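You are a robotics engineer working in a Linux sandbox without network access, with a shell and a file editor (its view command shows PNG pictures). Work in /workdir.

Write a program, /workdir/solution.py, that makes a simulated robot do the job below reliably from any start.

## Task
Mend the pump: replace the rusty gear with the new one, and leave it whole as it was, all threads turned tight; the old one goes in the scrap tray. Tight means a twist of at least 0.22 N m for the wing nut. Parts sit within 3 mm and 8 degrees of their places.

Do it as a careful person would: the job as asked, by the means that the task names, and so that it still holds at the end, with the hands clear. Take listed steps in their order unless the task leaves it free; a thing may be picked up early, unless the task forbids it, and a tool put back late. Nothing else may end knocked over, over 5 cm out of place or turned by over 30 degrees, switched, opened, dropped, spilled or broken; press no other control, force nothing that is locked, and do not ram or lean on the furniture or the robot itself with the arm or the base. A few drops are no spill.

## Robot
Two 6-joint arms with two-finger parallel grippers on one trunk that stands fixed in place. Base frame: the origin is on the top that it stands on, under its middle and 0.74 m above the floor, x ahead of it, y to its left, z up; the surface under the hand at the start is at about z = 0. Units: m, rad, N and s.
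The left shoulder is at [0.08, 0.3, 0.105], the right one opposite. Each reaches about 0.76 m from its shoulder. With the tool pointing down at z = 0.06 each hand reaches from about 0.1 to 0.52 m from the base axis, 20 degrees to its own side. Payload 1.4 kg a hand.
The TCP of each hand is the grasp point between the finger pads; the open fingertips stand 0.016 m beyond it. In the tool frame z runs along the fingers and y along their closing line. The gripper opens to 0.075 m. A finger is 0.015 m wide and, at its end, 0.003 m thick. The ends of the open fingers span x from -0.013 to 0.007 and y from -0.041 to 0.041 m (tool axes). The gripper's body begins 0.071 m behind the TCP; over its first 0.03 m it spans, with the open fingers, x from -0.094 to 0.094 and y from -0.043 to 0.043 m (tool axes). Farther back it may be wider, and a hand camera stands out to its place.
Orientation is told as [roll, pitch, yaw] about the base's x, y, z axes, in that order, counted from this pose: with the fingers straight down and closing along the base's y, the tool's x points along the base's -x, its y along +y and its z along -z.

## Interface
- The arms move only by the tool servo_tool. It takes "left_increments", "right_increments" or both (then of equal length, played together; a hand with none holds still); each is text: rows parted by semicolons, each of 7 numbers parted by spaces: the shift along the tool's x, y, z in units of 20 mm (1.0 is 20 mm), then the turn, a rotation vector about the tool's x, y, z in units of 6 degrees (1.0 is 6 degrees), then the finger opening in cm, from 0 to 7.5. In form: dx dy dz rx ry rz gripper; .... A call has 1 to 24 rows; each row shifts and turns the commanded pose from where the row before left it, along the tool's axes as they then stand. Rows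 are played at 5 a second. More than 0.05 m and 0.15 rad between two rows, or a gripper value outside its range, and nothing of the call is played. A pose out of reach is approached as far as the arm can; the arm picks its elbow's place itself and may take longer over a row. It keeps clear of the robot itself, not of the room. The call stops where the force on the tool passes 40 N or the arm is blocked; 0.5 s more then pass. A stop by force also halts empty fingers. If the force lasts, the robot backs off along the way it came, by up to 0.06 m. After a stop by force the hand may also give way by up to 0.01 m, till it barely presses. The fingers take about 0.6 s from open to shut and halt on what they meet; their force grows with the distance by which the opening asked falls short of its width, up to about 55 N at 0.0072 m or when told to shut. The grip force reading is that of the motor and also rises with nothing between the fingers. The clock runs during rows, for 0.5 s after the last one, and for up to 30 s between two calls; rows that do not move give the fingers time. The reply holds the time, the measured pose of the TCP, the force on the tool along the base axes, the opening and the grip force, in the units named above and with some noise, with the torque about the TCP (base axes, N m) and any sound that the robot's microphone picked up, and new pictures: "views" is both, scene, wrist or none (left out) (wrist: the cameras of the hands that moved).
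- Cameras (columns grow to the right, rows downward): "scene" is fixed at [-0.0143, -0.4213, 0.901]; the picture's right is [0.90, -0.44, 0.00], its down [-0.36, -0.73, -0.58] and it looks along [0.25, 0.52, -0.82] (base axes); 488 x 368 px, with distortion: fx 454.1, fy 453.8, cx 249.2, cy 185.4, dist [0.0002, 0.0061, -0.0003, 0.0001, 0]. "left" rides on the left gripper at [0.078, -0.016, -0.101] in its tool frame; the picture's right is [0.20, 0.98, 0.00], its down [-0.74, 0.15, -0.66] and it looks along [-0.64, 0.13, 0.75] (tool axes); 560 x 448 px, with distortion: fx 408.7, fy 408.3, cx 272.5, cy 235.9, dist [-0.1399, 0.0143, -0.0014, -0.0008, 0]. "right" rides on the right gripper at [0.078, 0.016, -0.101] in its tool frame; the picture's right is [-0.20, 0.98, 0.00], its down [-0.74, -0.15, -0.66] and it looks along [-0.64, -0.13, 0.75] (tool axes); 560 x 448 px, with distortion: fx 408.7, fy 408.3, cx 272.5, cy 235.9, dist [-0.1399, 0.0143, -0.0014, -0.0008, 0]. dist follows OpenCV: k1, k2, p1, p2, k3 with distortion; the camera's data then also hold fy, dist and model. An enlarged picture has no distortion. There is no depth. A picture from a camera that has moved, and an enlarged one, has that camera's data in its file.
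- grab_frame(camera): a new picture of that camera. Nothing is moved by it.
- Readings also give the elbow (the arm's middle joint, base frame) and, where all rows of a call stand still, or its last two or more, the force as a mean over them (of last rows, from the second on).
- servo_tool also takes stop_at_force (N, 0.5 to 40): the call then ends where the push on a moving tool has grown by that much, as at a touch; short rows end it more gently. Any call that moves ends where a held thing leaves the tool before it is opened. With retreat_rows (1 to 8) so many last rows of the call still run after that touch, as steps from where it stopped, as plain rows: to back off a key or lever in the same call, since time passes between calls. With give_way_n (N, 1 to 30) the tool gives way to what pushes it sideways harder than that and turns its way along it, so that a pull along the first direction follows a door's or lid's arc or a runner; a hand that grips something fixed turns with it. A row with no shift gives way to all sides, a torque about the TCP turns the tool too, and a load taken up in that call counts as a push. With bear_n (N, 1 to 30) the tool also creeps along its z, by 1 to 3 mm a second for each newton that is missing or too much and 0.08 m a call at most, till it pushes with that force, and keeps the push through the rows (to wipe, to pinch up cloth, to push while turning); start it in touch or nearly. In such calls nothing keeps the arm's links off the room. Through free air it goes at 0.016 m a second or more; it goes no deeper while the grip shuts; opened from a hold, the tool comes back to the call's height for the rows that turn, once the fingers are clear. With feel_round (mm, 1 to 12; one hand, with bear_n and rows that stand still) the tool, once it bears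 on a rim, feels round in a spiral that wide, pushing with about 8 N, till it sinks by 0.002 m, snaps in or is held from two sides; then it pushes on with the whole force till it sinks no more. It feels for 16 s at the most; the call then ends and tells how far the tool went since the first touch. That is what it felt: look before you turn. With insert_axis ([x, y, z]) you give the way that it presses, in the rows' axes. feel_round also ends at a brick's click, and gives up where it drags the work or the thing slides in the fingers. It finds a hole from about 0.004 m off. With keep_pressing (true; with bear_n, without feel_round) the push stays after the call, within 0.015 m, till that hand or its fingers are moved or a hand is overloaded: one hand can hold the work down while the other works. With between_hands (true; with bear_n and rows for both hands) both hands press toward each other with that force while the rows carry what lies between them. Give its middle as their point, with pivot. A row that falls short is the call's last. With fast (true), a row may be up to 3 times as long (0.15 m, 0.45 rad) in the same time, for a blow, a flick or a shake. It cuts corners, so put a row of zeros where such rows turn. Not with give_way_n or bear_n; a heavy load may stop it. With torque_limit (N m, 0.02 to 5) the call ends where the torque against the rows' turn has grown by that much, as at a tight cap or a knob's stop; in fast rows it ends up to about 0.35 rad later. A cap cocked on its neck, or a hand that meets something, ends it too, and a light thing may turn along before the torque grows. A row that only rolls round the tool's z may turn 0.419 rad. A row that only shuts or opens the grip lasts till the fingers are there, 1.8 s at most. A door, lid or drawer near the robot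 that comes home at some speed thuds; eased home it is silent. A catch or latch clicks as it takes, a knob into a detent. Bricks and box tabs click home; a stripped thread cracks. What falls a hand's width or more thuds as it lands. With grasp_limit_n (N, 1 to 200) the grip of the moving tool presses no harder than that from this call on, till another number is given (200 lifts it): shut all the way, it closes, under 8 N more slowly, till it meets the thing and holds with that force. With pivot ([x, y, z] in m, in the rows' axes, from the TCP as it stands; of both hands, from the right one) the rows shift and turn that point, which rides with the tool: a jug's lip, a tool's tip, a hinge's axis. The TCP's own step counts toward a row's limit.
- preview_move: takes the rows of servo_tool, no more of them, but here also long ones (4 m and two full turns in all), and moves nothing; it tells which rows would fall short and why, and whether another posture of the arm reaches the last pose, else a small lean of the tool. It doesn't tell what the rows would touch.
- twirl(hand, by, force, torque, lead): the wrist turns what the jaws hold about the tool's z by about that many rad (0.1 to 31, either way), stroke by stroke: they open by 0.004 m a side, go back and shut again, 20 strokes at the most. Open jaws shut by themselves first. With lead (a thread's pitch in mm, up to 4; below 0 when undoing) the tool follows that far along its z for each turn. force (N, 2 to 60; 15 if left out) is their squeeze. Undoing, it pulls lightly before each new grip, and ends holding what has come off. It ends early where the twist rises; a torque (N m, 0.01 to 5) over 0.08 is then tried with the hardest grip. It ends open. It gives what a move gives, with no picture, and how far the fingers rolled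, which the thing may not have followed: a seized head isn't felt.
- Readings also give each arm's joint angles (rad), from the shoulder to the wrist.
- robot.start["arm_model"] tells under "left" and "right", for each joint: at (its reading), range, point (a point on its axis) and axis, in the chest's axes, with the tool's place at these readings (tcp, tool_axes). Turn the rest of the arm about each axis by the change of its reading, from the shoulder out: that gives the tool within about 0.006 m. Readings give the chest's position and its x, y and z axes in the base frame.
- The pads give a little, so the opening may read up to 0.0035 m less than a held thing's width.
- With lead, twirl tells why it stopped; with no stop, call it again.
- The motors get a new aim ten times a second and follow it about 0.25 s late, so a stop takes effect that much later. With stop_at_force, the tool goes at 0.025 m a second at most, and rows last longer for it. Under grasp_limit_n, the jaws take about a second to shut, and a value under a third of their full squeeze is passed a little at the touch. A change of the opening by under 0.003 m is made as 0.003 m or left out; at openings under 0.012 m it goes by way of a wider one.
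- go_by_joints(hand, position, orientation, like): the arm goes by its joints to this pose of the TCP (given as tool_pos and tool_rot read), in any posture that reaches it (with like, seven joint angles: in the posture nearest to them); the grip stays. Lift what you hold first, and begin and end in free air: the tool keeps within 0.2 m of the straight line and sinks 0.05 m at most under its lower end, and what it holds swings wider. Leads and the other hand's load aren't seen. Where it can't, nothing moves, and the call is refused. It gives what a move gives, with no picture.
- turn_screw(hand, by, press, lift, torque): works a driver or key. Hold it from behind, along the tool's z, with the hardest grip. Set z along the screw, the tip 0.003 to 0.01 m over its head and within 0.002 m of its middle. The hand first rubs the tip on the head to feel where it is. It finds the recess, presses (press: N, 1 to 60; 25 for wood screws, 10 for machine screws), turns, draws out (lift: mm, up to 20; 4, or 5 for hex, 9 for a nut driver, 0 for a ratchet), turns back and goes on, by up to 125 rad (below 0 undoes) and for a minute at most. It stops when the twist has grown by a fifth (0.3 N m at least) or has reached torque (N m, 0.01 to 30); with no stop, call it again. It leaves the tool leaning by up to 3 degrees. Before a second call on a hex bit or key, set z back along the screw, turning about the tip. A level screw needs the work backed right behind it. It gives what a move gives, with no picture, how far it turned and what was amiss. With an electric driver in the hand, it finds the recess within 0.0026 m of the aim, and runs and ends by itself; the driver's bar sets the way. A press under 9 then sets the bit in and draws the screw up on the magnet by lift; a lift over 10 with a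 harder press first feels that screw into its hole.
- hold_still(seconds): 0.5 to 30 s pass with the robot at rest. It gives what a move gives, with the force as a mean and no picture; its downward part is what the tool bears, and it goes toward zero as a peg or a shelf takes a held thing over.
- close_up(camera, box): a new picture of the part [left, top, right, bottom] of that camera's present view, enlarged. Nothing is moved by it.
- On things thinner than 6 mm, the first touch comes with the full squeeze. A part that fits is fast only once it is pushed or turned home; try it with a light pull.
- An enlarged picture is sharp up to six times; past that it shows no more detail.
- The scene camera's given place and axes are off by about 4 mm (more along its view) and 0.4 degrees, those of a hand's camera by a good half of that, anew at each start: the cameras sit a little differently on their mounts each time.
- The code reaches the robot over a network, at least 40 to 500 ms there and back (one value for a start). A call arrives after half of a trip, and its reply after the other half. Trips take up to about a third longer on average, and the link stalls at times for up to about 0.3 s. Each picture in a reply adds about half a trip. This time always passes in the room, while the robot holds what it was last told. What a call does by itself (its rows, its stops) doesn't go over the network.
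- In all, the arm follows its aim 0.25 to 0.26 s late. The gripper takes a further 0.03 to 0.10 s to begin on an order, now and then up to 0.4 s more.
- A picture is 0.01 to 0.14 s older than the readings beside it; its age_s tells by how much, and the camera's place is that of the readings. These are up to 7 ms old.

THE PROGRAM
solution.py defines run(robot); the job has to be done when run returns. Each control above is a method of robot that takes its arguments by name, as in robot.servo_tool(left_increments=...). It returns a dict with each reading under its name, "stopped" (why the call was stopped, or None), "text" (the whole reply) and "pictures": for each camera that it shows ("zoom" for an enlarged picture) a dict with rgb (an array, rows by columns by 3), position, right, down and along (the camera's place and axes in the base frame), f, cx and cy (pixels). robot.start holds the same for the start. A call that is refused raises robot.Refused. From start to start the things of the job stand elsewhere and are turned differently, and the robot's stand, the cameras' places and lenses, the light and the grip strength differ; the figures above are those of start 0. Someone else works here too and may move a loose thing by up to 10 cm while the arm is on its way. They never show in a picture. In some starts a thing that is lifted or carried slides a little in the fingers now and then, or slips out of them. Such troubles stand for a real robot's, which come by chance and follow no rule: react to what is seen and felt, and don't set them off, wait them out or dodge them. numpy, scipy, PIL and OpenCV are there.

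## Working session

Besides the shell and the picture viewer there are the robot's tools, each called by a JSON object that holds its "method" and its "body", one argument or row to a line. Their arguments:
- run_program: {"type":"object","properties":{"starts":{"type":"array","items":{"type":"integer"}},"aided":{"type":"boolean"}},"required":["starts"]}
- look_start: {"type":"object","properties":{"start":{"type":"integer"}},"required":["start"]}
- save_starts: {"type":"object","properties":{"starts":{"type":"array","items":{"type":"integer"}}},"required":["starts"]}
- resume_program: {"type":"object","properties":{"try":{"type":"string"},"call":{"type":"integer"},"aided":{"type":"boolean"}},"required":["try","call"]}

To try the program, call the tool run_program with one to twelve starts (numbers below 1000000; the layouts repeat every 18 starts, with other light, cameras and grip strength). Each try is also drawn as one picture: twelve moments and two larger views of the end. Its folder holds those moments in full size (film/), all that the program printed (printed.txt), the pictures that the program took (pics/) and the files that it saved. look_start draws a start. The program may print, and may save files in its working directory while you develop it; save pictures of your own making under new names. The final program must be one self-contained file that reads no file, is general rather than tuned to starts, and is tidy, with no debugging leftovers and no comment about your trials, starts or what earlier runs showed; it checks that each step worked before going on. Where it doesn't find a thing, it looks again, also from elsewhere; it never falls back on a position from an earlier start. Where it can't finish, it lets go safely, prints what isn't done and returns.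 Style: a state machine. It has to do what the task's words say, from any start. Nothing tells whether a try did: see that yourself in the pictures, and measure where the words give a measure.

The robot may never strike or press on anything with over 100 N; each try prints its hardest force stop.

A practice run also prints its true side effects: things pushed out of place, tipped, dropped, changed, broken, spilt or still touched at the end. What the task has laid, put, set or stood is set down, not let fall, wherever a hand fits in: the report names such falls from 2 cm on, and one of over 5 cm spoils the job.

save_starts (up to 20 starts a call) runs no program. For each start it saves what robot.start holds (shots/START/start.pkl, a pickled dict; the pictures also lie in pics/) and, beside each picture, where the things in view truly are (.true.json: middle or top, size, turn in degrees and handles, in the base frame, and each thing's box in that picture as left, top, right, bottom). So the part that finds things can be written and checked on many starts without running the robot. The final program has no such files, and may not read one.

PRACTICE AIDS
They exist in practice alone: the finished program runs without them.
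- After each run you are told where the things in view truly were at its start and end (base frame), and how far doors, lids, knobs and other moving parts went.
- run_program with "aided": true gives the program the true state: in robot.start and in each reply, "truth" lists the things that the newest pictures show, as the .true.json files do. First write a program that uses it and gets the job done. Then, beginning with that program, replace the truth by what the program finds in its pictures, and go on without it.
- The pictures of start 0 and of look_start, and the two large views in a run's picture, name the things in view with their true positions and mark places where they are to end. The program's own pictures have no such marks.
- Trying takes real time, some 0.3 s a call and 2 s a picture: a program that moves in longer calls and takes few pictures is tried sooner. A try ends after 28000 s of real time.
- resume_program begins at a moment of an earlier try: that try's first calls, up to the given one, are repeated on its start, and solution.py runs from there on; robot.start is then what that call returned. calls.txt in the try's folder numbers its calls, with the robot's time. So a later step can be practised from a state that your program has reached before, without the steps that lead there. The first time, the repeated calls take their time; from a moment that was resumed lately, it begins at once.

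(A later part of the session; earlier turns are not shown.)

```bash
cd /workdir; cat src/g_bench.py
```

```text
# ---------------------------------------------------------------- the bench: what is where, and how to move it

class Relief:
    """How high things stand over the table, grown by several margins."""
    MARGINS = np.array([2, 4, 8, 14, 22]) * MM

    def __init__(self, heights):
        self.heights, self.bare = heights, depth_in(heights == 0)
        self.levels = np.stack([grown(heights, margin) + margin for margin in self.MARGINS], -1)
        self.levels[..., -1] = np.maximum(self.levels[..., -1], 42 * MM)

    def clearance(self, points):
        """The widest margin that these points keep; 0 if they keep none."""
        return np.r_[0, self.MARGINS][(points[:, 2:] > self.levels[cells(points)]).all(0).sum()]


class Move:
    """A part to be taken by a hand with a grip, and put at a place in a pose like rest, for the onward hand."""

    def __init__(self, part, hand, hold, grip, place='table', rest=np.eye(4)):
        self.part, self.hand, self.hold, self.grip = part, hand, hold, grip
        self.place, self.rest, self.onward = place, rest, hand
        self.goal, self.cost = None, np.inf

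    def allows(self, rest):
        """Whether the hand comes from above and keeps off the table while it holds the part in this pose."""
        tool = rest @ self.grip
        from_above = tool[2, 2] < -0.4 and abs(tool[2, 1]) < 0.4
        return from_above and apply(tool, hand_shell(self.hold.opening))[:, 2].min() > 2.5 * MM

    def rightings(self, pose):
        """Poses in which to let go of a part taken from this one so that it ends more upright, each with its cost."""
        part = self.part
        for number, rest in enumerate(part.rests[:max(part.rest_at(pose), 1)]):
            axis = unit(np.cross(UP, (rest @ self.grip)[:3, 2]))
            tips = np.arange(6 * DEG, part.tip + DEG, 6 * DEG) if lies(pose) and not number else []
            for tip, tipped in [(0, rest), *((tip, part.standing(turn(axis * tip))) for tip in tips)]:
                if self.allows(tipped):
                    yield 6 * tip + 4 * (number > 0), tipped
                    break


def gear(name, colour, model, lying=None):
    holds = [Hold(12, 22, (0, 0, 53)), Hold(12, 25, (0, 0, 54), 6),
             Hold(35, 52, (0, 0, 29), 9), Hold(35, 44, (0, 0, 29), 3)]
    tumbles = [about_y(tilt * DEG) @ about_z(TOOTH / 2) for tilt in (90, 114, 61, 180)]
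    return Part(name, model, (colour, 34, 32, TOOTH), (IDLER, 17.4, 37.4, 63), holds, tumbles, lying=lying)


def wear_plate():
    holds = [Hold(56, 75, (0, 0, 6.8)), *(Hold(56, 68, (x, 0, 6.8)) for x in (0, -25, 25, -50, 50))]
    return Part('wear plate', plate_model(), (ORANGE, 100, 8, np.pi), (0, 55, 103, 109), holds, sag=4)


def cover():
    holds = [Hold(56, 75, (0, 0, 9)), Hold(56, 75, (0, 0, 11), 6),
             *(Hold(56, 68, (x, 0, 15)) for x in (0, -25, 25, -50, 50)),
             *(Hold(22, 44, (0, y, 11), 5, about_x(np.pi / 2)) for y in (-21, 21))]
    tumbles = [about(angle * DEG) for about in (about_y, about_x) for angle in (-90, 90)] + [about_x(np.pi)]
    return Part('cover', cover_model(), (ALLOY, 100, 22, 2 * np.pi), (0, 63, 103, 109), holds, tumbles,
                lying=tumbled_cover_model(), tip=6, sag=5)


def washer(x):
    holds = [Hold(22, 40, (0, 0, 6.8)), Hold(22, 30, (0, 0, 4), 4)]
    glossy = washer_model((62, 62, 74), (25, 25, 30), stress=(0.7, 1.9, 1.5))
    return Part('washer', washer_model(BLACK), ((46, 46, 57), 22, 6, 0), (x, 85, 103, 109), holds, [about_y(np.pi / 2)],
                loose=glossy, tip=42)


def wing_nut(x):
    holds = [Hold(16, 48, (0, 0, 7)), Hold(16, 26, (0, 0, 7)),
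             *(Hold(37.5, 50, (0, 0, 15.5), 5, about_z(yaw * DEG), grounded=True) for yaw in (70, 90, 110))]
    tumbles = [about_x(tilt * DEG) @ about_z(roll * DEG) for tilt, roll in ((90, -20), (90, 20), (118, 0))]
    return Part('wing nut', nut_model(), (BRASS, 24, 10, np.pi), (x, 93, 103, 109), holds, tumbles, tip=42)


class Bench:
    def __init__(self, hands):
        self.hands = hands
        self.old = gear('rusty gear', RUST, gear_model(RUST, (75, 38, 12)))
        self.new = gear('new gear', GREY, gear_model(GREY, MIRRORED, stress=(0.7, 1.5, 1.5), mirrors=True),
                        gear_model((140, 135, 137), stress=(0.25, 3, 2)))
        self.plate, self.cover = wear_plate(), cover()
        self.washers, self.nuts = list(map(washer, STUDS)), list(map(wing_nut, STUDS))
        self.new.place = 'table'
        self.stack = [self.plate, self.cover, *self.washers, *self.nuts]
        self.parts = [self.old, self.new, *self.stack]
        self.tight = set()
        self.tray = Thing('scrap tray', tray_model(), (YELLOW, 120, 20, np.pi))
        self.casing = body_model()
        self.pump = Thing('pump', self.landmark(), (RED, 110, 35, 2 * np.pi))
        self.leaflet = Thing('leaflet', leaflet_model(), (PAPER, 260, 130, 2 * np.pi))
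        self.mesh = 0.0
        self.free = np.zeros(GRID.shape[:2], bool)

    def firm(self):
        """The parts on the pump that look the same each time."""
        return [part for part in self.stack if part not in self.nuts and part.place == 'pump' and not self.proud(part)]

    def proud(self, part):
        """Whether a part on the pump stands higher than its seat."""
        return part.pose is not None and (part.pose - part.seat)[2, 3] > 3 * MM

    def landmark(self):
        return self.casing + [prism.moved(part.seat) for part in self.firm() for prism in part.model]

    def bodies(self, *without):
        """Models and poses of all that is known."""
        known = [(thing.model_at(thing.pose), thing.pose) for thing in (self.leaflet, self.tray, *self.parts)
                 if thing.pose is not None and thing not in without]
        return known + ([] if self.pump in without or self.pump.pose is None else [(self.casing, self.pump.pose)])

    def seat(self, part):
        return self.pump.pose @ part.seat

    def sight(self, hand):
        """Set a hand's errors right by its view of the pump."""
        return hand.sight(self.landmark(), self.pump.pose, self.bodies(self.pump, *self.firm()))

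    def note_table(self, view):
        scan = Scan(view, self.bodies())
        self.free |= scan.read(scan.table, GRID)

    def spot_on_pump(self, part, view):
        """Fit a part over its seat, at whatever height and turn it has there."""
        others = [(model, shifted(pose, -UP * 2 * MM)) for model, pose in self.bodies(part)]
        seat, tries, doubt = self.seat(part), [], spread((0.7, 0.7, 2), (0.5, 0.5, 8))
        turns = np.arange(0, part.period, 12 * DEG) if part.spins else [0.0]
        for angle, height in itertools.product(turns, np.arange(0, part.entry - seat[2, 3], 7 * MM)):
            poses = [seat @ flat(0, 0, height + z * MM, angle) for z in range(-3, 4)]
            tries += zip(Outline(view, part.model, poses[3], others, 260).scores(poses, 2), poses)
        tries.sort(key=lambda found: -found[0])
        starts = [pose for _, pose in tries[:2]] + [part.pose] * (part.place == 'pump')
        fits = [refine(view, part.model, start, doubt, part.middle, others, (8, 5, 3, 2.5)) for start in starts]
        return max((fit for fit in fits if (fit.pose - seat)[2, 3] > -2 * MM), key=lambda fit: fit.evidence,
                   default=Fit(seat, 0.0, 0, np.eye(6)))

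    def find(self, thing, views):
        """Look for a thing: on its seat if it was last near that, else first where it was and on open table."""
        likely = 0.15 + 0.85 * (thing is self.tray or depth_in(grown(self.free, 15 * MM) > 0) > 15 * MM)
        likely = likely + np.any([near(pose[:3, 3], 0.13) for pose in thing.failures], 0)
        likely = likely * (heights_of(self.bodies(self.pump, self.tray, *self.parts)) < 20 * MM)
        if thing is not self.tray and any(norm((pose - self.seat(thing))[:2, 3]) < 50 * MM for pose in thing.failures):
            fit = max((self.spot_on_pump(thing, view) for view in views), key=lambda fit: fit.evidence)
            if thing.shown_by(fit):
                thing.pose, thing.place = flat(*self.seat(thing)[:2, 3], fit.pose[2, 3], yaw_of(fit.pose)), 'pump'
                return True
        if thing is self.old and any(map(self.shows_scrap, views)):
            thing.pose, thing.place = shifted(self.tray.pose, UP * 4 * MM), 'tray'
            return True
        thing.pose = thing.seek(views, self.bodies(thing), likely)
        if thing.pose is None:
            return False
        if thing is self.plate and thing.failures and thing.pose[:3, 0] @ thing.failures[0][:3, 0] < 0:
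            thing.pose = thing.pose @ flat(0, 0, 0, np.pi)
        return True

    def shows_scrap(self, view):
        """Whether there is a patch of rust in the tray."""
        if self.tray.pose is None:
            return False
        scan = Scan(view, self.bodies(self.tray, self.old))
        rusty = (np.abs(scan.tones - self.old.colour) < (0.9, 0.1, 0.3)).all(-1)
        inside = (np.abs(apply(inv(self.tray.pose), GRID)[..., :2]) < (0.07, 0.05)).all(-1)
        return scan.read(rusty, GRID[inside] + UP * 30 * MM).sum() * CELL ** 2 > (18 * MM) ** 2

    def find_leaflet(self, views):
        """The leaflet is tall and easily brushed. Look for it behind the pump, where it faces the robot."""
        front = self.pump.pose @ flat(0, 0, 0, np.pi * (self.pump.pose[:3, 1] @ self.pump.pose[:3, 3] < 0))
        others, turns, doubt = self.bodies(self.leaflet), np.arange(-20, 21, 4) * DEG, spread((15, 15, 3), (1, 1, 5))
        fits = [self.leaflet.spot(view, front @ flat(aside, 0.25), others, 0.07, turns, doubt)
                for view in views for aside in (-0.1, 0, 0.1)]
        fit = max(fits, key=lambda fit: fit.evidence)
        self.leaflet.pose = fit.pose if fit.score > 0.36 and fit.edges > 150 else None

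    def strays(self):
        """The loose parts that lie or lean on other things, the highest first."""
        heights = {part: apply(part.pose, part.middle)[2] - apply(part.resting(part.pose), part.middle)[2]
                   for part in self.parts if part.place == 'table'}
        return [part for part in sorted(heights, key=heights.get, reverse=True) if heights[part] > 3 * MM]

    def relief(self, *without):
        """Known things as they are. Where the table was never seen, something stands that is taller the wider it is."""
        standing = [part for part in self.parts if part.place == 'hand']
        self.free |= grown(heights_of(self.bodies(*standing)), 12 * MM) > 0
        depth = depth_in(grown(depth_in(~self.free) > 10 * MM, 15 * MM) > 0)
        robot = [([solid(disc(0, 0, 50), 0, 80, BLACK), solid(disc(0, 0, 44), 0, 500, BLACK)], np.eye(4))]
        robot += [([solid(disc(0, 0, 94), 0, 130, BLACK)], frame(hand.chain.base)) for hand in self.hands]
        unknown = np.where(depth > 0, np.clip(2.2 * depth - 30 * MM, 30 * MM, 0.3), 0)
        return Relief(np.maximum(heights_of(self.bodies(*without, *standing) + robot), unknown))

    # ---- planning

    def way_out(self, move, pose, place):
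        """The tool's poses from where a part stands at that place till it is clear of it."""
        part = move.part
        rise = {'pump': part.clear + 3 * MM - pose[2, 3], 'tray': 45 * MM, 'table': 25 * MM}[place]
        poses = [pose @ move.grip, shifted(pose, UP * (rise + part.sag)) @ move.grip]
        if place == 'pump' and part in self.nuts:
            first = move.hand.chain.bearing(pose[:3, 3]) - heading(poses[0])
            poses[1:] = [nudged(poses[0], np.r_[UP * z, UP * (first + angle * DEG)], pose[:3, 3])
                         for angle, z in ((-90, 8 * MM), (-45, 8 * MM), (0, 8 * MM), (45, 8 * MM), (90, rise))]
            eased = [move.hand.within_reach(pose, 9, 0) for pose in poses]
            poses = [pose if other is None else other for pose, other in zip(poses, eased)]
        return poses

    def strain(self, move, pose, place, relief):
        """How awkward it is to take or put a part at this pose; inf if it can't be done."""
        poses, points = self.way_out(move, pose, place), hand_shell(move.hold.thickness + 7 * MM, move.hold.opening)
        angles, points = move.hand.angles_for(poses[0]), apply(poses[0], points)
        bottom = apply(pose, move.part.shell)[:, 2].min()
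        points[:, 2] += max(-bottom, 0)
        if move.part.place == 'hand':
            points[:, 2] += np.clip(bottom + 3 * MM - points[:, 2].min(), 0, 8 * MM)
        if move.hand.chain.slack(angles) < ROOM or not all(map(relief.clearance, (points, move.hand.bulk(angles)))):
            return np.inf
        room, roomy = move.hand.room(*poses), relief.clearance(points + UP * (points[:, 2:] < 45 * MM) * 22 * MM)
        lean, cramp = np.pi - min(map(tilt_of, poses)), 5 * MM / max(roomy, MM)
        if place == 'pump' and move.part in self.nuts:
            cramp = 20 * max(norm((pose[:3, 3] - move.hand.chain.base)[:2]) - 0.36, 0)
        return np.inf if room < ROOM else 0.04 / room + 3 * lean + 0.2 * angles[5] ** 2 + cramp

    def strain_to_right(self, moves, pose, relief):
        """How awkward it is to take a part, lying so, with the best of these moves that right it."""
        return min([9] + [cost + self.strain(move, pose, 'table', relief) for cost, move in moves])

    def spots(self, move, relief):
        """Places for a part, each with its cost, the cheapest first."""
        part = move.part
        if move.place == 'pump':
            return [(0.0, self.seat(part)[:3, 3])]
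        if move.place == 'tray':
            return [(abs(x) * 10, apply(self.tray.pose, (x, 0, 4 * MM))) for x in (0, -0.025, 0.025)]
        points = GRID[::8, ::8][relief.bare[::8, ::8] > 28 * MM + np.ptp(part.shell[:, 1]) / 2]
        costs = 2 * np.linalg.norm(points - part.pose[:3, 3] * (1, 1, 0), axis=1)
        for hand in (move.hand, move.onward):
            out = points - hand.chain.base
            costs += 8 * np.maximum(np.abs(np.linalg.norm(out, axis=1) - 0.28) - 0.06, 0)
            costs += 20 * np.maximum(0.06 - out[:, 0], 0)
        return [(costs[i], points[i]) for i in np.argsort(costs)[:60]]

    def poses_at(self, move, point):
        """A part's poses at a point that leave the hand turned this way or that."""
        part, bearing = move.part, move.hand.chain.bearing(point)
        facing = bearing - heading(move.rest @ move.grip)
        if move.place != 'pump':
            yaws = facing + np.arange(-105, 106, 35) * DEG
        elif part in self.nuts:
            yaws = [facing + np.pi / 2]
        elif part.round:
            yaws = facing + np.arange(-108, 109, 18) * DEG
            yaws = self.meshing(yaws) if part is self.new else yaws
        else:
            yaws = [yaw_of(self.pump.pose)]
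        return [frame(point, about_z(yaw)) @ move.rest for yaw in yaws]

    def meshing(self, yaw):
        """The nearest turn at which the new gear's teeth stand as the old one's did."""
        return yaw + wrap(self.mesh - yaw, TOOTH)

    def aim(self, move, relief):
        """Choose where a move is to end; tells whether there is such a place."""
        part, move.goal, move.cost, found, sequels = move.part, None, np.inf, 0, []
        if move.place == 'table' and part.rest_at(move.rest):
            moves = [Move(part, hand, hold, grip)
                     for _, hold, grip in part.grips(move.rest, part.holds[1:5]) for hand in self.hands]
            sequels = [(cost, other)
                       for other in moves if other.allows(move.rest) for cost, _ in other.rightings(move.rest)]
        for cost, point in self.spots(move, relief):
            poses = [pose for pose in self.poses_at(move, point)
                     if move.place != 'table' or relief.bare[cells(apply(pose, part.shell))].min() > 26 * MM]
            costs = [cost + self.strain(move, pose, move.place, relief) for pose in poses]
            if sequels:
                costs = [cost + (cost < move.cost and self.strain_to_right(sequels, pose, relief))
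                         for cost, pose in zip(costs, poses)]
            if min(costs, default=np.inf) < move.cost:
                move.goal, move.cost = poses[int(np.argmin(costs))], min(costs)
            found += move.goal is not None
            if found > 5:
                break
        return move.goal is not None

    def picks(self, part, holds, relief):
        """The easiest move of each kind that takes a part from where it is, with its cost."""
        picks = {}
        for hand, (kind, hold, grip) in itertools.product(self.hands, part.grips(part.pose, holds)):
            move = Move(part, hand, hold, grip)
            cost = self.strain(move, part.pose, part.place, relief) + 0.1 * holds.index(hold)
            cost += 3 * sum(norm(gap(part.pose @ grip, tool)[3:]) < 20 * DEG for tool in part.foiled)
            if cost < picks.get((hand, kind), (np.inf,))[0]:
                points = apply(grip, hand_shell(hold.thickness + 2 * MM))
                if all(prism.clearance(points).min() > 0 for prism in part.model):
                    picks[hand, kind] = cost, move
        return sorted(picks.values(), key=lambda pick: pick[0])

    def endings(self, pick, place):
        """Where and how a part that is taken so may be put on its way to a place, each with its cost."""
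        part = pick.part
        as_it_is = part.standing(part.resting(part.pose)[:3, :3]) if lies(part.pose) else np.eye(4)
        if place == 'tray' or pick.hold is part.holds[0]:
            yield 0, place, as_it_is
        for cost, rest in pick.rightings(part.pose):
            yield 10 + cost, 'table', rest
        if lies(part.pose) and pick.allows(as_it_is):
            yield 21, 'table', as_it_is

    def plan(self, part, place):
        """The least awkward move that brings a part to a place or, if none does, nearer to it by way of the table."""
        relief, target = self.relief(part), (self.tray.pose if place == 'tray' else self.seat(part))[:3, 3]
        for holds in [part.holds[:1]] * (not lies(part.pose)) + [part.holds[1:]] * (part.place != 'pump'):
            options = [(cost + extra, Move(part, pick.hand, pick.hold, pick.grip, *ending))
                       for cost, pick in self.picks(part, holds, relief)
                       for extra, *ending in self.endings(pick, place)]
            best, least, patience = None, np.inf, 16
            for cost, move in sorted(options, key=lambda option: option[0]):
                if place == 'tight':
                    return move
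                if move.place != place:
                    move.onward = min(self.hands, key=lambda hand: norm(target - hand.chain.base))
                if cost < least - 0.3 and self.aim(move, relief) and cost + move.cost < least:
                    best, least = move, cost + move.cost
                patience -= best is not None
                if patience < 0:
                    break
            if best:
                return best
        return None

    def make_room(self, part):
        """A move that takes another loose part out of the way of this one, if there is any."""
        outline = apply(part.pose, part.shell[::5])[:, :2]
        gaps = {other: cdist(outline, apply(other.pose, other.shell[::5])[:, :2]).min()
                for other in self.parts if other.place == 'table' and other is not part}
        for other in sorted(gaps, key=gaps.get):
            if gaps[other] < 22 * MM or (gaps[other] < 0.1 and self.picks(part, part.holds, self.relief(part, other))):
                move = self.plan(other, 'table')
                if move:
                    return move
        return None

    def shoves(self, part, relief):
        """Ways to give a loose part more room: the gain, where the fingertips go, their way, and whether they drag.

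        What stands on edge may be pushed near its top, so that it tips over; what is flat may be dragged by its top.
        """
        points, middle = apply(part.pose, part.shell), apply(part.pose, part.middle)
        floor, top = max(points[:, 2].min(), 0), points[:, 2].max()
        levels = [floor] + [top - 18 * MM] * int(lies(part.pose) and top > floor + 45 * MM)
        handles = apply(part.pose, [hold.place[:3, 3] for hold in part.holds]) * (1, 1, 0)
        handles[:, 2] = heights_of([(part.model, part.pose)])[cells(handles)]

        def room(shift):
            return np.minimum(relief.bare[cells(points + shift)], 60 * MM).mean()

        def jammed(shift):
            return (relief.heights[cells(points + shift)] > points[:, 2] + 2 * MM).mean()

        for yaw, length in itertools.product(np.arange(0, 360, 15) * DEG, (40 * MM, 90 * MM)):
            R = about_z(yaw)
            way = R[:, 0] * length
            if max(jammed(way * share) for share in np.linspace(0.1, 1, 10)) > jammed(0) + 0.02:
                continue
            gain = room(way) - room(0) - 0.04 * length
            for level, share in itertools.product(levels, (0.5, 0.3, 0.7, 0.12, 0.88)):
                along, across, _ = (points[np.abs(points[:, 2] - level - 7 * MM) < 10 * MM] @ R).T
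                aside = across.min() + share * np.ptp(across)
                back = along[np.abs(across - aside) < 7 * MM].min(initial=along.max())
                knack = 0.06 * np.ptp(across) * (level > floor) - 0.02 * abs(share - 0.5)
                yield gain + knack, R @ (back - 12 * MM, aside, level), way, False
            for handle in handles if not part.spins and abs(part.pose[2, 2]) > 0.8 else ():
                yield gain + 0.1 * (handle - middle) @ R[:, 0] - 8 * MM, handle, way, True

    def plan_shove(self, part):
        """A hand, its pose, its way and whether it drags, for giving a loose part more room; None if there is none."""
        relief, whole, shut, best, most = self.relief(part), self.relief(), hand_shell(0.0), None, -15 * MM
        yaws, leans = np.arange(0, 360, 30) * DEG, np.array([0, 18, -18, 34]) * DEG
        tips = flat(0, 0, -FINGER[0][0] * MM)
        for gain, place, way, drags in sorted(self.shoves(part, relief), key=lambda shove: -shove[0]):
            if gain < most or any(norm((place - other)[:2]) < 20 * MM for other in part.barred):
                continue
            for hand, yaw, lean in itertools.product(self.hands, yaws, leans):
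                start = tool_pose(place + UP * (3 + 6 * abs(np.sin(lean))) * MM, yaw, lean) @ tips
                room = hand.room(start, shifted(start, way), shifted(start, UP * 30 * MM))
                merit = gain - (0.3 / max(room, ROOM) + 4 * abs(lean) + 8 * norm(place - hand.chain.base)) * MM
                if room > ROOM and merit > most:
                    points = np.vstack([apply(start, shut), hand.bulk(hand.angles_for(start))])
                    if whole.clearance(points) and all(relief.clearance(points + way * k / 10) for k in range(1, 11)):
                        best, most = (hand, start, way, drags), merit
        return best


class Route:
    """The search for a short way that leaves room for a hand; points lie on the hand and on what it holds."""
    DEAREST, GIRTH = 25.0, 0.12

    def __init__(self, hand, relief, points):
        self.hand, self.relief, self.points = hand, relief, points

    def kept(self, angles):
        points = np.vstack([apply(self.hand.pose_at(angles), self.points), self.hand.bulk(angles)])
        return max(self.relief.clearance(points), 0.5 * MM)

    def stops(self, angles, other):
        """Postures by which to leave or reach this one: above it, beside it, and drawn back with either roll."""
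        hand, pose = self.hand, self.hand.pose_at(angles)
        shifts = [UP * z for z in (15, 35, 60, 100)]
        shifts += [about_z(yaw * DEG) @ (45, 0, z) for yaw in range(0, 360, 45) for z in (0, 35)]
        poses = [hand.within_reach(shifted(pose, shift * MM), inward=0) for shift in shifts]
        drawn = [hand.withdrawn(angles, height, reach)
                 for height in (0.12, 0.17, 0.22) for reach in (np.inf, 0.27, 0.17)]
        drawn += [np.r_[posture[:5], other[5]] for posture in drawn]
        return [hand.angles_for(pose) for pose in poses if pose is not None] + drawn

    def leg(self, start, end):
        """The cost of going evenly between two postures, and rows for it: the less room, the dearer and slower.

        A hand that has no room at the start may go some way before it gets any.
        """
        share, cost, rows, trapped = 0.0, 0.0, [], True
        while share < 1 and cost < self.DEAREST:
            angles = start + (end - start) * share
            motion = self.hand.chain.forward(angles)[1] @ (end - start)
            speed, spin = np.linalg.norm(motion.reshape(2, 3), axis=1) + 1e-9
            kept, length = self.kept(angles), speed + self.GIRTH * spin
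            trapped &= kept < MM
            kept = 1.2 * MM if trapped else kept
            step = min(max(1.2 * kept, 3 * MM) / length, 0.12 / max(spin, np.abs(end - start).max()), 1.000001 - share)
            share, cost = share + step, cost + step * length * (Relief.MARGINS[-1] / kept) ** 2
            rows.append(start + (end - start) * min(share, 1))
        return cost + 0.02, rows + [end]

    def rows(self, end):
        """Joint angles for the rows that lead to this posture; None if there is no way."""
        stops = [self.hand.aimed, end]
        for stop in self.stops(*stops) + self.stops(*stops[::-1]):
            if self.kept(stop) > 3 * MM and min(norm(stop - other) for other in stops) > 0.02:
                stops.append(stop)
        poses = np.array([self.hand.pose_at(stop) for stop in stops])
        cramp = np.array([2 * Relief.MARGINS[-1] ** 2 / self.kept(stop) for stop in stops]) - 0.03
        lengths = cdist(poses[:, :3, 3], poses[:, :3, 3]) + self.GIRTH * cdist(stops, stops, 'chebyshev')
        costs, legs = 1.3 * lengths + cramp + cramp[:, None], {}
        while True:
            totals, before = dijkstra(costs, indices=0, return_predecessors=True)
            if totals[1] >= self.DEAREST:
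                return None
            way = [(before[1], 1)]
            while way[0][0] != 0:
                way.insert(0, (before[way[0][0]], way[0][0]))
            if all(leg in legs for leg in way):
                return [angles for leg in way for angles in legs[leg]]
            for a, b in set(way) - set(legs):
                costs[a, b], legs[a, b] = self.leg(stops[a], stops[b])
```

```bash
cd /workdir; ls runs/027_start216 | head -30; wc -l runs/027_start216/log.txt; cut -c1-200 runs/027_start216/log.txt | head -150
```

```text
calls.txt
film
film.png
job13.pkl.gz
job19.pkl.gz
job223.pkl.gz
job233.pkl.gz
job244.pkl.gz
job256.pkl.gz
job268.pkl.gz
job279.pkl.gz
job291.pkl.gz
job303.pkl.gz
job312.pkl.gz
job32.pkl.gz
job323.pkl.gz
job332.pkl.gz
job336.pkl.gz
job45.pkl.gz
job97.pkl.gz
log.pkl
log.txt
pics
printed.txt
solution.py
609 runs/027_start216/log.txt
RECOVER wear plate pump 
 #1 l t678 n2 [161.1 117.8 137.3] y-91.2 t0.9 lag[-15.8 -14.8 -16.3] F[-1.0 0.7 -1.6] Tz-0.01 w74.9/75   heard: thud
 #2 l t680 n4 [160.9 117.9 162.6] y-91.4 t4.0 lag[-15.5 -15.3 -16.0] F[0.8 -0.9 1.0] Tz0.00 w74.9/75  
CHOOSE wear plate pump 
SEARCH wear plate pump 
 #3 l t683 n9 [143.3 181.4 173.3] y-55.1 t9.3 lag[0.1 -0.1 0.8] F[0.1 0.0 1.4] Tz-0.02 w0.0/0  
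    sight True 0.58/700 [-0.7 -0.4 0.6 -0.1 0.1 -0.2]
 #4 l t686 n10 [131.7 151.9 176.9] y5.5 t9.0 lag[0.4 1.0 0.9] F[1.6 -1.2 0.4] Tz0.00 w0.0/0  
    sight True 0.59/700 [0.1 0.2 0.1 -0.1 -0.0 -0.0]
 #5 l t691 n19 [175.7 183.5 176.9] y-114.3 t9.0 lag[-0.5 1.0 0.9] F[1.2 -1.1 0.5] Tz0.02 w0.0/0  
    sight True 0.44/700 [-0.5 -0.7 -0.7 -0.0 -0.1 0.1]
    seek wear plate [158.2 118.9 5.9] y-92.4 t11.8 T12 3.0s
CHOOSE wear plate pump 
SHOVE wear plate  
 #6 l t700 n13 [180.8 32.1 50.2] y-119.9 t18.1 lag[0.6 2.7 1.0] F[-0.9 3.6 0.0] Tz0.00 w0.0/0  
    sight True 0.56/317 [2.1 -0.4 -1.7 0.0 0.0 0.1]
 #7 l t701 n1 [180.2 28.7 48.8] y-120.0 t17.9 lag[0.5 -0.3 -0.1] F[-0.6 2.4 -0.5] Tz-0.02 w0.0/0  
 #8 l t704 n13 [180.1 27.5 20.6] y-119.9 t17.9 lag[0.6 -1.5 1.5] F[-0.3 0.5 1.8] Tz-0.01 w0.0/0 {'stop': 6.0} 
 #9 l t705 n1 [179.3 29.8 17.7] y-119.9 t18.0 lag[-0.4 0.8 -1.2] F[0.6 -2.1 -0.3] Tz-0.02 w0.0/0  
 #10 l t706 n1 [179.9 28.8 18.5] y-120.0 t18.2 lag[0.2 -0.2 -0.3] F[-0.4 -0.8 -0.3] Tz-0.04 w0.0/0  
 #11 l t710 n16 [171.5 62.8 16.7] y-120.2 t17.6 lag[2.3 -4.9 -2.3] F[1.8 -3.3 0.1] Tz0.02 w0.0/0 {'stop': 9.0} 
 #12 l t711 n1 [173.3 55.3 18.4] y-120.3 t18.2 lag[1.0 -0.8 -0.7] F[0.0 3.6 0.2] Tz-0.05 w0.0/0  
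 #13 l t715 n15 [172.8 55.8 51.8] y-120.3 t18.4 lag[0.7 -0.3 -2.4] F[0.0 -0.1 -1.1] Tz-0.05 w0.0/0 {'stop': 10.0} 
WEIGH wear plate   it had to be pushed
RECOVER wear plate  
CHOOSE wear plate  
SEARCH wear plate  
 #14 l t719 n18 [104.8 222.5 158.8] y-59.3 t20.5 lag[-1.1 -1.6 -0.4] F[0.5 0.5 1.3] Tz-0.02 w0.0/0  
    sight True 0.61/700 [-0.6 -0.1 1.2 -0.3 -0.1 -0.0]
 #15 l t723 n14 [113.5 153.5 178.2] y1.7 t12.9 lag[0.5 -0.7 -1.0] F[0.6 -1.9 1.8] Tz0.05 w0.0/0  
    sight True 0.61/700 [-0.2 0.2 -0.1 -0.1 0.1 -0.1]
 #16 l t728 n19 [163.2 185.4 179.6] y-119.0 t12.2 lag[-2.6 -0.7 -0.0] F[1.4 1.6 -0.8] Tz-0.09 w0.0/0  
    sight True 0.52/700 [0.2 -0.0 -0.8 0.1 -0.2 0.1]
    seek wear plate [147.9 148.3 5.9] y-91.4 t12.8 T13 2.5s
CHOOSE wear plate  
APPROACH wing nut table 
 #17 l t737 n23 [195.7 386.5 179.4] y26.3 t7.9 lag[-3.3 0.6 -0.2] F[-0.4 -1.4 -1.1] Tz0.01 w0.0/0  
 #19 r t746 n32 [142.2 13.2 101.3] y91.2 t0.2 lag[0.7 -2.0 -0.7] F[-0.5 -2.4 -1.4] Tz0.00 w47.7/48  
    spot wing nut 0.02/158 [-17.2 22.0 0.0 0.0 -0.0 0.3]
WEIGH wing nut table  the wing nut is not where it was
RECOVER wing nut table 
 #20 r t747 n2 [142.2 13.2 101.3] y91.2 t0.2 lag[0.7 -2.0 -0.7] F[0.2 -1.5 -0.4] Tz-0.01 w47.7/48  
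 #21 r t749 n4 [142.0 14.8 125.3] y91.6 t0.1 lag[0.5 -0.3 -1.7] F[-1.0 -4.3 -1.5] Tz0.00 w47.7/48  
CHOOSE wing nut table 
SEARCH wing nut table 
 #22 r t751 n7 [131.6 -2.9 176.7] y77.6 t3.1 lag[0.7 0.8 -1.2] F[0.2 1.2 0.6] Tz0.00 w0.0/0  
    sight True 0.59/656 [-0.7 -1.0 0.2 -0.2 0.2 -0.1]
 #23 r t755 n10 [165.4 6.3 176.6] y137.0 t2.8 lag[0.1 -0.9 -2.4] F[1.3 2.2 0.8] Tz-0.03 w0.0/0  
    sight True 0.54/700 [1.9 -0.6 -0.7 -0.1 -0.2 -0.3]
    seek wing nut [78.4 68.1 8.0] y168.4 t90.0 T90 6.1s
CHOOSE wing nut table 
SHOVE wear plate  
 #25 r t772 n34 [202.5 -381.6 180.3] y-31.1 t3.6 lag[2.4 -0.6 1.6] F[1.0 -0.5 0.9] Tz0.01 w0.0/0  
 #26 l t778 n24 [148.2 98.9 67.5] y-60.2 t0.5 lag[0.1 0.6 -0.1] F[0.3 2.6 -0.6] Tz-0.05 w0.0/0  
    sight True 0.60/671 [-0.1 1.5 1.0 0.1 0.2 0.1]
 #27 l t779 n1 [148.1 98.7 67.2] y-60.1 t0.4 lag[-0.0 0.5 -0.2] F[-1.6 1.5 -0.9] Tz-0.01 w0.0/0  
 #28 l t783 n16 [148.9 98.4 31.0] y-60.0 t0.3 lag[0.7 0.4 -1.2] F[-0.6 -0.3 1.2] Tz-0.01 w0.0/0 {'stop': 6.0} @16 force
 #29 l t784 n2 [148.6 98.2 30.4] y-60.1 t0.4 lag[0.4 0.2 -1.0] F[0.3 -0.7 5.6] Tz-0.04 w0.0/0 {'stop': 10.0} @2 force
 #30 l t786 n4 [148.0 97.7 28.7] y-60.1 t0.2 lag[-0.9 -2.7 -1.3] F[0.5 -0.6 13.2] Tz-0.01 w0.0/0 {'bear': 15} 
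 #31 l t789 n10 [124.3 88.4 27.3] y-61.6 t3.7 lag[-0.9 -2.7 -1.3] F[3.9 2.0 12.3] Tz-0.10 w0.0/0 {'bear': 15} 
 #32 l t792 n15 [117.3 78.6 56.6] y-60.1 t0.3 lag[-7.8 -12.4 -6.8] F[-0.6 -1.5 -0.7] Tz-0.02 w0.0/0 {'stop': 10.0} 
WEIGH wear plate   it had to be pushed
RECOVER wear plate  
CHOOSE wear plate  
SEARCH wear plate  
 #33 l t796 n12 [94.2 212.8 161.2] y-67.9 t19.0 lag[0.3 -1.1 1.1] F[-0.7 -1.1 1.8] Tz-0.02 w0.0/0  
    sight True 0.55/700 [-0.7 -0.1 1.0 -0.3 -0.2 -0.1]
 #34 l t800 n14 [88.0 145.4 178.9] y-8.3 t12.7 lag[-0.0 -0.8 -0.2] F[-0.7 -1.2 1.1] Tz-0.04 w0.0/0  
    sight True 0.53/700 [-0.0 0.4 -0.3 -0.0 0.1 -0.1]
 #35 l t805 n19 [143.7 168.3 179.9] y-128.1 t11.8 lag[-1.6 -0.3 0.0] F[-0.2 0.6 -1.2] Tz0.05 w0.0/0  
    sight True 0.48/700 [0.2 0.3 -1.0 0.2 -0.2 0.2]
    seek wear plate [145.5 136.4 9.1] y63.9 t0.0 T0 2.2s
CHOOSE wear plate  
APPROACH wear plate pump 
 #36 l t810 n7 [154.8 158.0 112.9] y-116.5 t0.2 lag[-1.1 0.4 1.5] F[-0.8 -0.1 1.2] Tz-0.06 w75.1/75  
    spot wear plate 0.41/414 [0.5 -0.0 0.0 0.0 0.0 0.9]
 #37 l t812 n5 [144.8 136.1 58.3] y-115.6 t0.2 lag[-1.1 -0.2 1.3] F[0.7 0.4 0.5] Tz-0.03 w75.1/75  
    spot wear plate 0.47/353 [-0.8 -0.4 0.0 -0.0 -0.0 -0.4]
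TAKE wear plate pump 
 #38 l t814 n1 [145.0 136.2 56.8] y-115.5 t0.2 lag[-0.2 0.2 -0.1] F[0.5 0.9 1.8] Tz-0.03 w75.1/75  
 #39 l t817 n13 [143.8 136.4 26.9] y-115.4 t0.2 lag[-1.4 0.4 -0.1] F[0.0 0.1 1.2] Tz0.00 w75.1/75 {'stop': 8.0} 
    spot wear plate 0.54/377 [0.0 -0.7 0.0 0.0 0.0 0.1]
 #41 l t818 n1 [144.3 135.2 25.7] y-115.6 t0.2 lag[-0.9 -0.2 -1.2] F[0.3 -0.5 0.2] Tz-0.02 w75.1/75  
 #42 l t819 n1 [145.4 135.1 26.9] y-115.3 t0.2 lag[0.2 -0.2 0.0] F[-0.3 -1.1 -1.6] Tz0.01 w75.1/75  
 #43 l t821 n2 [145.4 135.0 27.2] y-115.4 t0.4 lag[0.2 -0.3 0.3] F[0.5 0.1 0.3] Tz-0.01 w56.0/49  
LIFT wear plate pump 
 #44 l t824 n9 [146.5 132.5 58.0] y-115.2 t0.8 lag[1.5 -2.6 1.8] F[-0.1 -0.6 -7.2] Tz0.02 w56.0/49  
    inhand 0.49/332 0.49/329 [0.7 -0.0 0.3 0.0 1.2 -0.2] 
CARRY wear plate pump 
 #45 l t826 n11 [146.1 132.8 95.1] y-115.5 t0.7 lag[3.4 0.1 4.0] F[0.6 -0.2 -0.8] Tz-0.03 w45.9/49  @6 the held thing left the tool
WEIGH wear plate pump  it slipped out of the fingers
RECOVER wear plate pump 
 #46 l t827 n2 [146.0 132.5 94.8] y-115.5 t0.8 lag[3.3 -0.2 -0.2] F[-0.4 -0.2 -0.2] Tz0.03 w74.9/75  
 #47 l t829 n4 [146.1 132.5 119.0] y-115.5 t0.8 lag[3.5 -0.2 -1.0] F[-0.2 0.4 -2.0] Tz0.03 w74.9/75  
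CHOOSE wear plate pump 
SEARCH wear plate pump 
 #48 l t833 n11 [120.1 191.5 168.8] y-63.5 t12.1 lag[3.9 -0.2 -0.5] F[-0.5 -1.7 -1.6] Tz0.00 w0.0/0  
    sight True 0.59/700 [-0.8 0.1 0.3 0.0 0.1 -0.1]
 #49 l t836 n10 [103.7 169.8 172.1] y-2.3 t13.9 lag[3.1 1.5 -0.5] F[0.8 -1.7 0.6] Tz0.00 w0.0/0  
    sight True 0.57/700 [0.3 -0.3 0.2 -0.1 -0.1 -0.2]
 #50 l t842 n23 [149.0 191.4 173.2] y-122.4 t14.5 lag[4.5 -0.2 0.6] F[-1.5 -1.5 2.1] Tz-0.04 w0.0/0  
    sight True 0.48/700 [-0.1 -0.3 -0.1 0.1 -0.1 0.0]
    seek wear plate [139.8 131.9 5.6] y-113.6 t0.0 T0 2.2s
CHOOSE wear plate pump 
APPROACH wear plate pump 
 #51 l t848 n11 [152.9 154.1 108.0] y-113.9 t0.9 lag[3.7 0.3 0.5] F[0.4 -1.9 1.7] Tz-0.03 w74.5/75  
    spot wear plate 0.38/437 [-0.5 -0.0 0.0 -0.0 -0.0 1.0]
 #52 l t850 n5 [143.6 132.1 54.2] y-112.8 t0.7 lag[4.4 0.2 0.7] F[1.1 0.9 1.8] Tz-0.02 w74.5/75  
    spot wear plate 0.47/360 [-1.0 -0.4 0.0 0.0 0.0 -0.4]
TAKE wear plate pump 
 #53 l t851 n1 [138.4 131.0 53.3] y-113.1 t0.1 lag[0.2 -0.4 -0.1] F[0.4 -1.0 0.6] Tz-0.03 w74.5/75  
 #54 l t855 n13 [137.4 131.7 23.7] y-113.1 t0.1 lag[-0.8 0.2 0.2] F[1.2 -1.2 0.8] Tz-0.04 w74.5/75 {'stop': 8.0} 
    spot wear plate 0.54/381 [-0.5 -0.6 0.0 0.0 0.0 -0.1]
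 #56 l t856 n1 [137.5 131.7 23.3] y-113.0 t0.1 lag[-0.3 0.8 -0.1] F[0.5 1.4 1.6] Tz-0.02 w74.5/75  
 #57 l t857 n1 [137.1 130.9 22.6] y-113.1 t0.1 lag[-0.7 0.1 -0.9] F[-0.5 1.6 -0.6] Tz-0.04 w74.5/75  
 #58 l t858 n1 [138.0 129.7 23.2] y-112.6 t0.3 lag[0.2 -1.1 -0.2] F[-1.1 0.9 -1.0] Tz-0.02 w74.5/75  
 #59 l t860 n2 [137.9 129.4 23.1] y-112.8 t0.3 lag[0.1 -1.4 -0.3] F[-0.1 -1.1 0.2] Tz0.01 w56.0/49  
LIFT wear plate pump 
 #60 l t862 n9 [136.7 125.8 53.2] y-112.6 t1.3 lag[-0.6 -3.8 1.1] F[-0.7 -0.1 -7.5] Tz-0.01 w56.0/49  
    inhand 0.46/323 0.47/323 [0.6 -0.1 -1.9 0.1 1.5 -0.1] 
CARRY wear plate pump 
 #61 l t865 n9 [162.3 112.3 133.3] y-90.0 t2.6 lag[0.5 -4.3 1.6] F[-2.0 1.9 -6.5] Tz-0.02 w56.0/49  
    sight True 0.50/324 [-0.1 -0.7 0.1 -0.1 0.1 -0.2]
 #62 l t868 n7 [236.0 114.0 133.5] y-89.2 t2.2 lag[-0.8 -2.8 1.9] F[0.1 -1.3 -4.4] Tz0.03 w56.0/49  
INSERT wear plate pump 
    sight True 0.59/70 [-0.1 0.1 -0.0 0.0 0.0 -0.0]
    inhand 0.35/323 0.36/322 [0.4 -0.1 -0.1 0.3 -0.0 0.1] 
 #63 l t870 n1 [236.2 114.8 123.9] y-89.6 t1.9 lag[-0.6 -1.3 -0.6] F[1.1 -0.9 -3.8] Tz0.08 w56.0/49  
 #64 l t870 n1 [236.8 116.2 124.3] y-89.9 t1.6 lag[-0.0 0.1 -0.3] F[0.5 0.1 -5.1] Tz0.02 w56.0/49  
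    sight False 0.64/18 [0.0 0.0 0.0 0.0 0.0 0.0]
    inhand 0.37/323 0.37/323 [-0.1 0.1 0.2 0.3 -0.0 0.0] 
 #66 l t877 n24 [236.7 116.6 70.8] y-90.0 t1.8 lag[0.0 0.3 2.7] F[-0.7 -0.2 -0.1] Tz-0.01 w56.0/49 {'stop': 6.0} @24 force
 #67 l t878 n2 [236.8 116.8 69.9] y-89.9 t1.9 lag[0.2 0.5 2.9] F[-0.5 1.1 -0.1] Tz-0.01 w56.0/49 {'stop': 10.0} @2 force
RELEASE wear plate pump 
 #68 l t880 n2 [236.7 116.8 70.1] y-89.9 t1.9 lag[0.1 0.5 -1.0] F[-0.4 0.5 1.0] Tz0.00 w75.1/75  
 #69 l t881 n4 [237.3 116.6 93.8] y-89.9 t1.9 lag[0.7 0.3 -2.2] F[-0.5 0.0 -1.6] Tz0.03 w75.1/75  
    sight True 0.48/525 [-0.2 -0.7 -0.2 0.1 -0.1 0.0]
    onpump wear plate 0.48/277 [0.0 0.4 0.0 -0.3 -0.0 -0.0]
CHOOSE wear plate pump 
APPROACH cover pump 
 #71 l t891 n32 [220.3 426.0 101.0] y38.1 t0.6 lag[-0.0 -0.4 -3.1] F[0.0 -0.3 1.7] Tz0.03 w75.1/75  
    spot cover 0.71/374 [-2.0 1.9 0.0 -0.0 0.0 -0.1]
 #72 l t893 n4 [236.0 442.0 46.1] y38.4 t0.2 lag[-0.7 -0.2 -3.9] F[0.0 -1.6 1.2] Tz0.02 w75.1/75  
    spot cover 0.67/303 [0.2 0.2 0.0 0.0 -0.0 0.1]
TAKE cover pump 
 #73 l t894 n1 [236.8 443.3 48.6] y38.0 t0.2 lag[-0.1 0.9 -1.4] F[-0.5 -1.9 -0.4] Tz0.01 w75.1/75  
 #74 l t895 n1 [237.1 442.4 49.5] y38.0 t0.2 lag[0.1 -0.0 -0.5] F[-0.2 -0.1 -1.0] Tz0.01 w75.1/75  
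 #75 l t898 n13 [236.8 440.9 21.8] y37.7 t0.2 lag[-0.2 -1.5 1.8] F[-0.2 0.2 0.7] Tz-0.01 w75.1/75 {'stop': 8.0} 
 #76 l t899 n1 [236.8 442.6 18.1] y38.1 t0.1 lag[-0.2 0.3 -1.9] F[1.7 0.7 0.1] Tz0.00 w75.1/75  
 #77 l t900 n1 [237.0 443.3 19.8] y38.2 t0.1 lag[0.1 1.0 -0.2] F[-1.4 -0.5 -0.5] Tz-0.04 w75.1/75  
```

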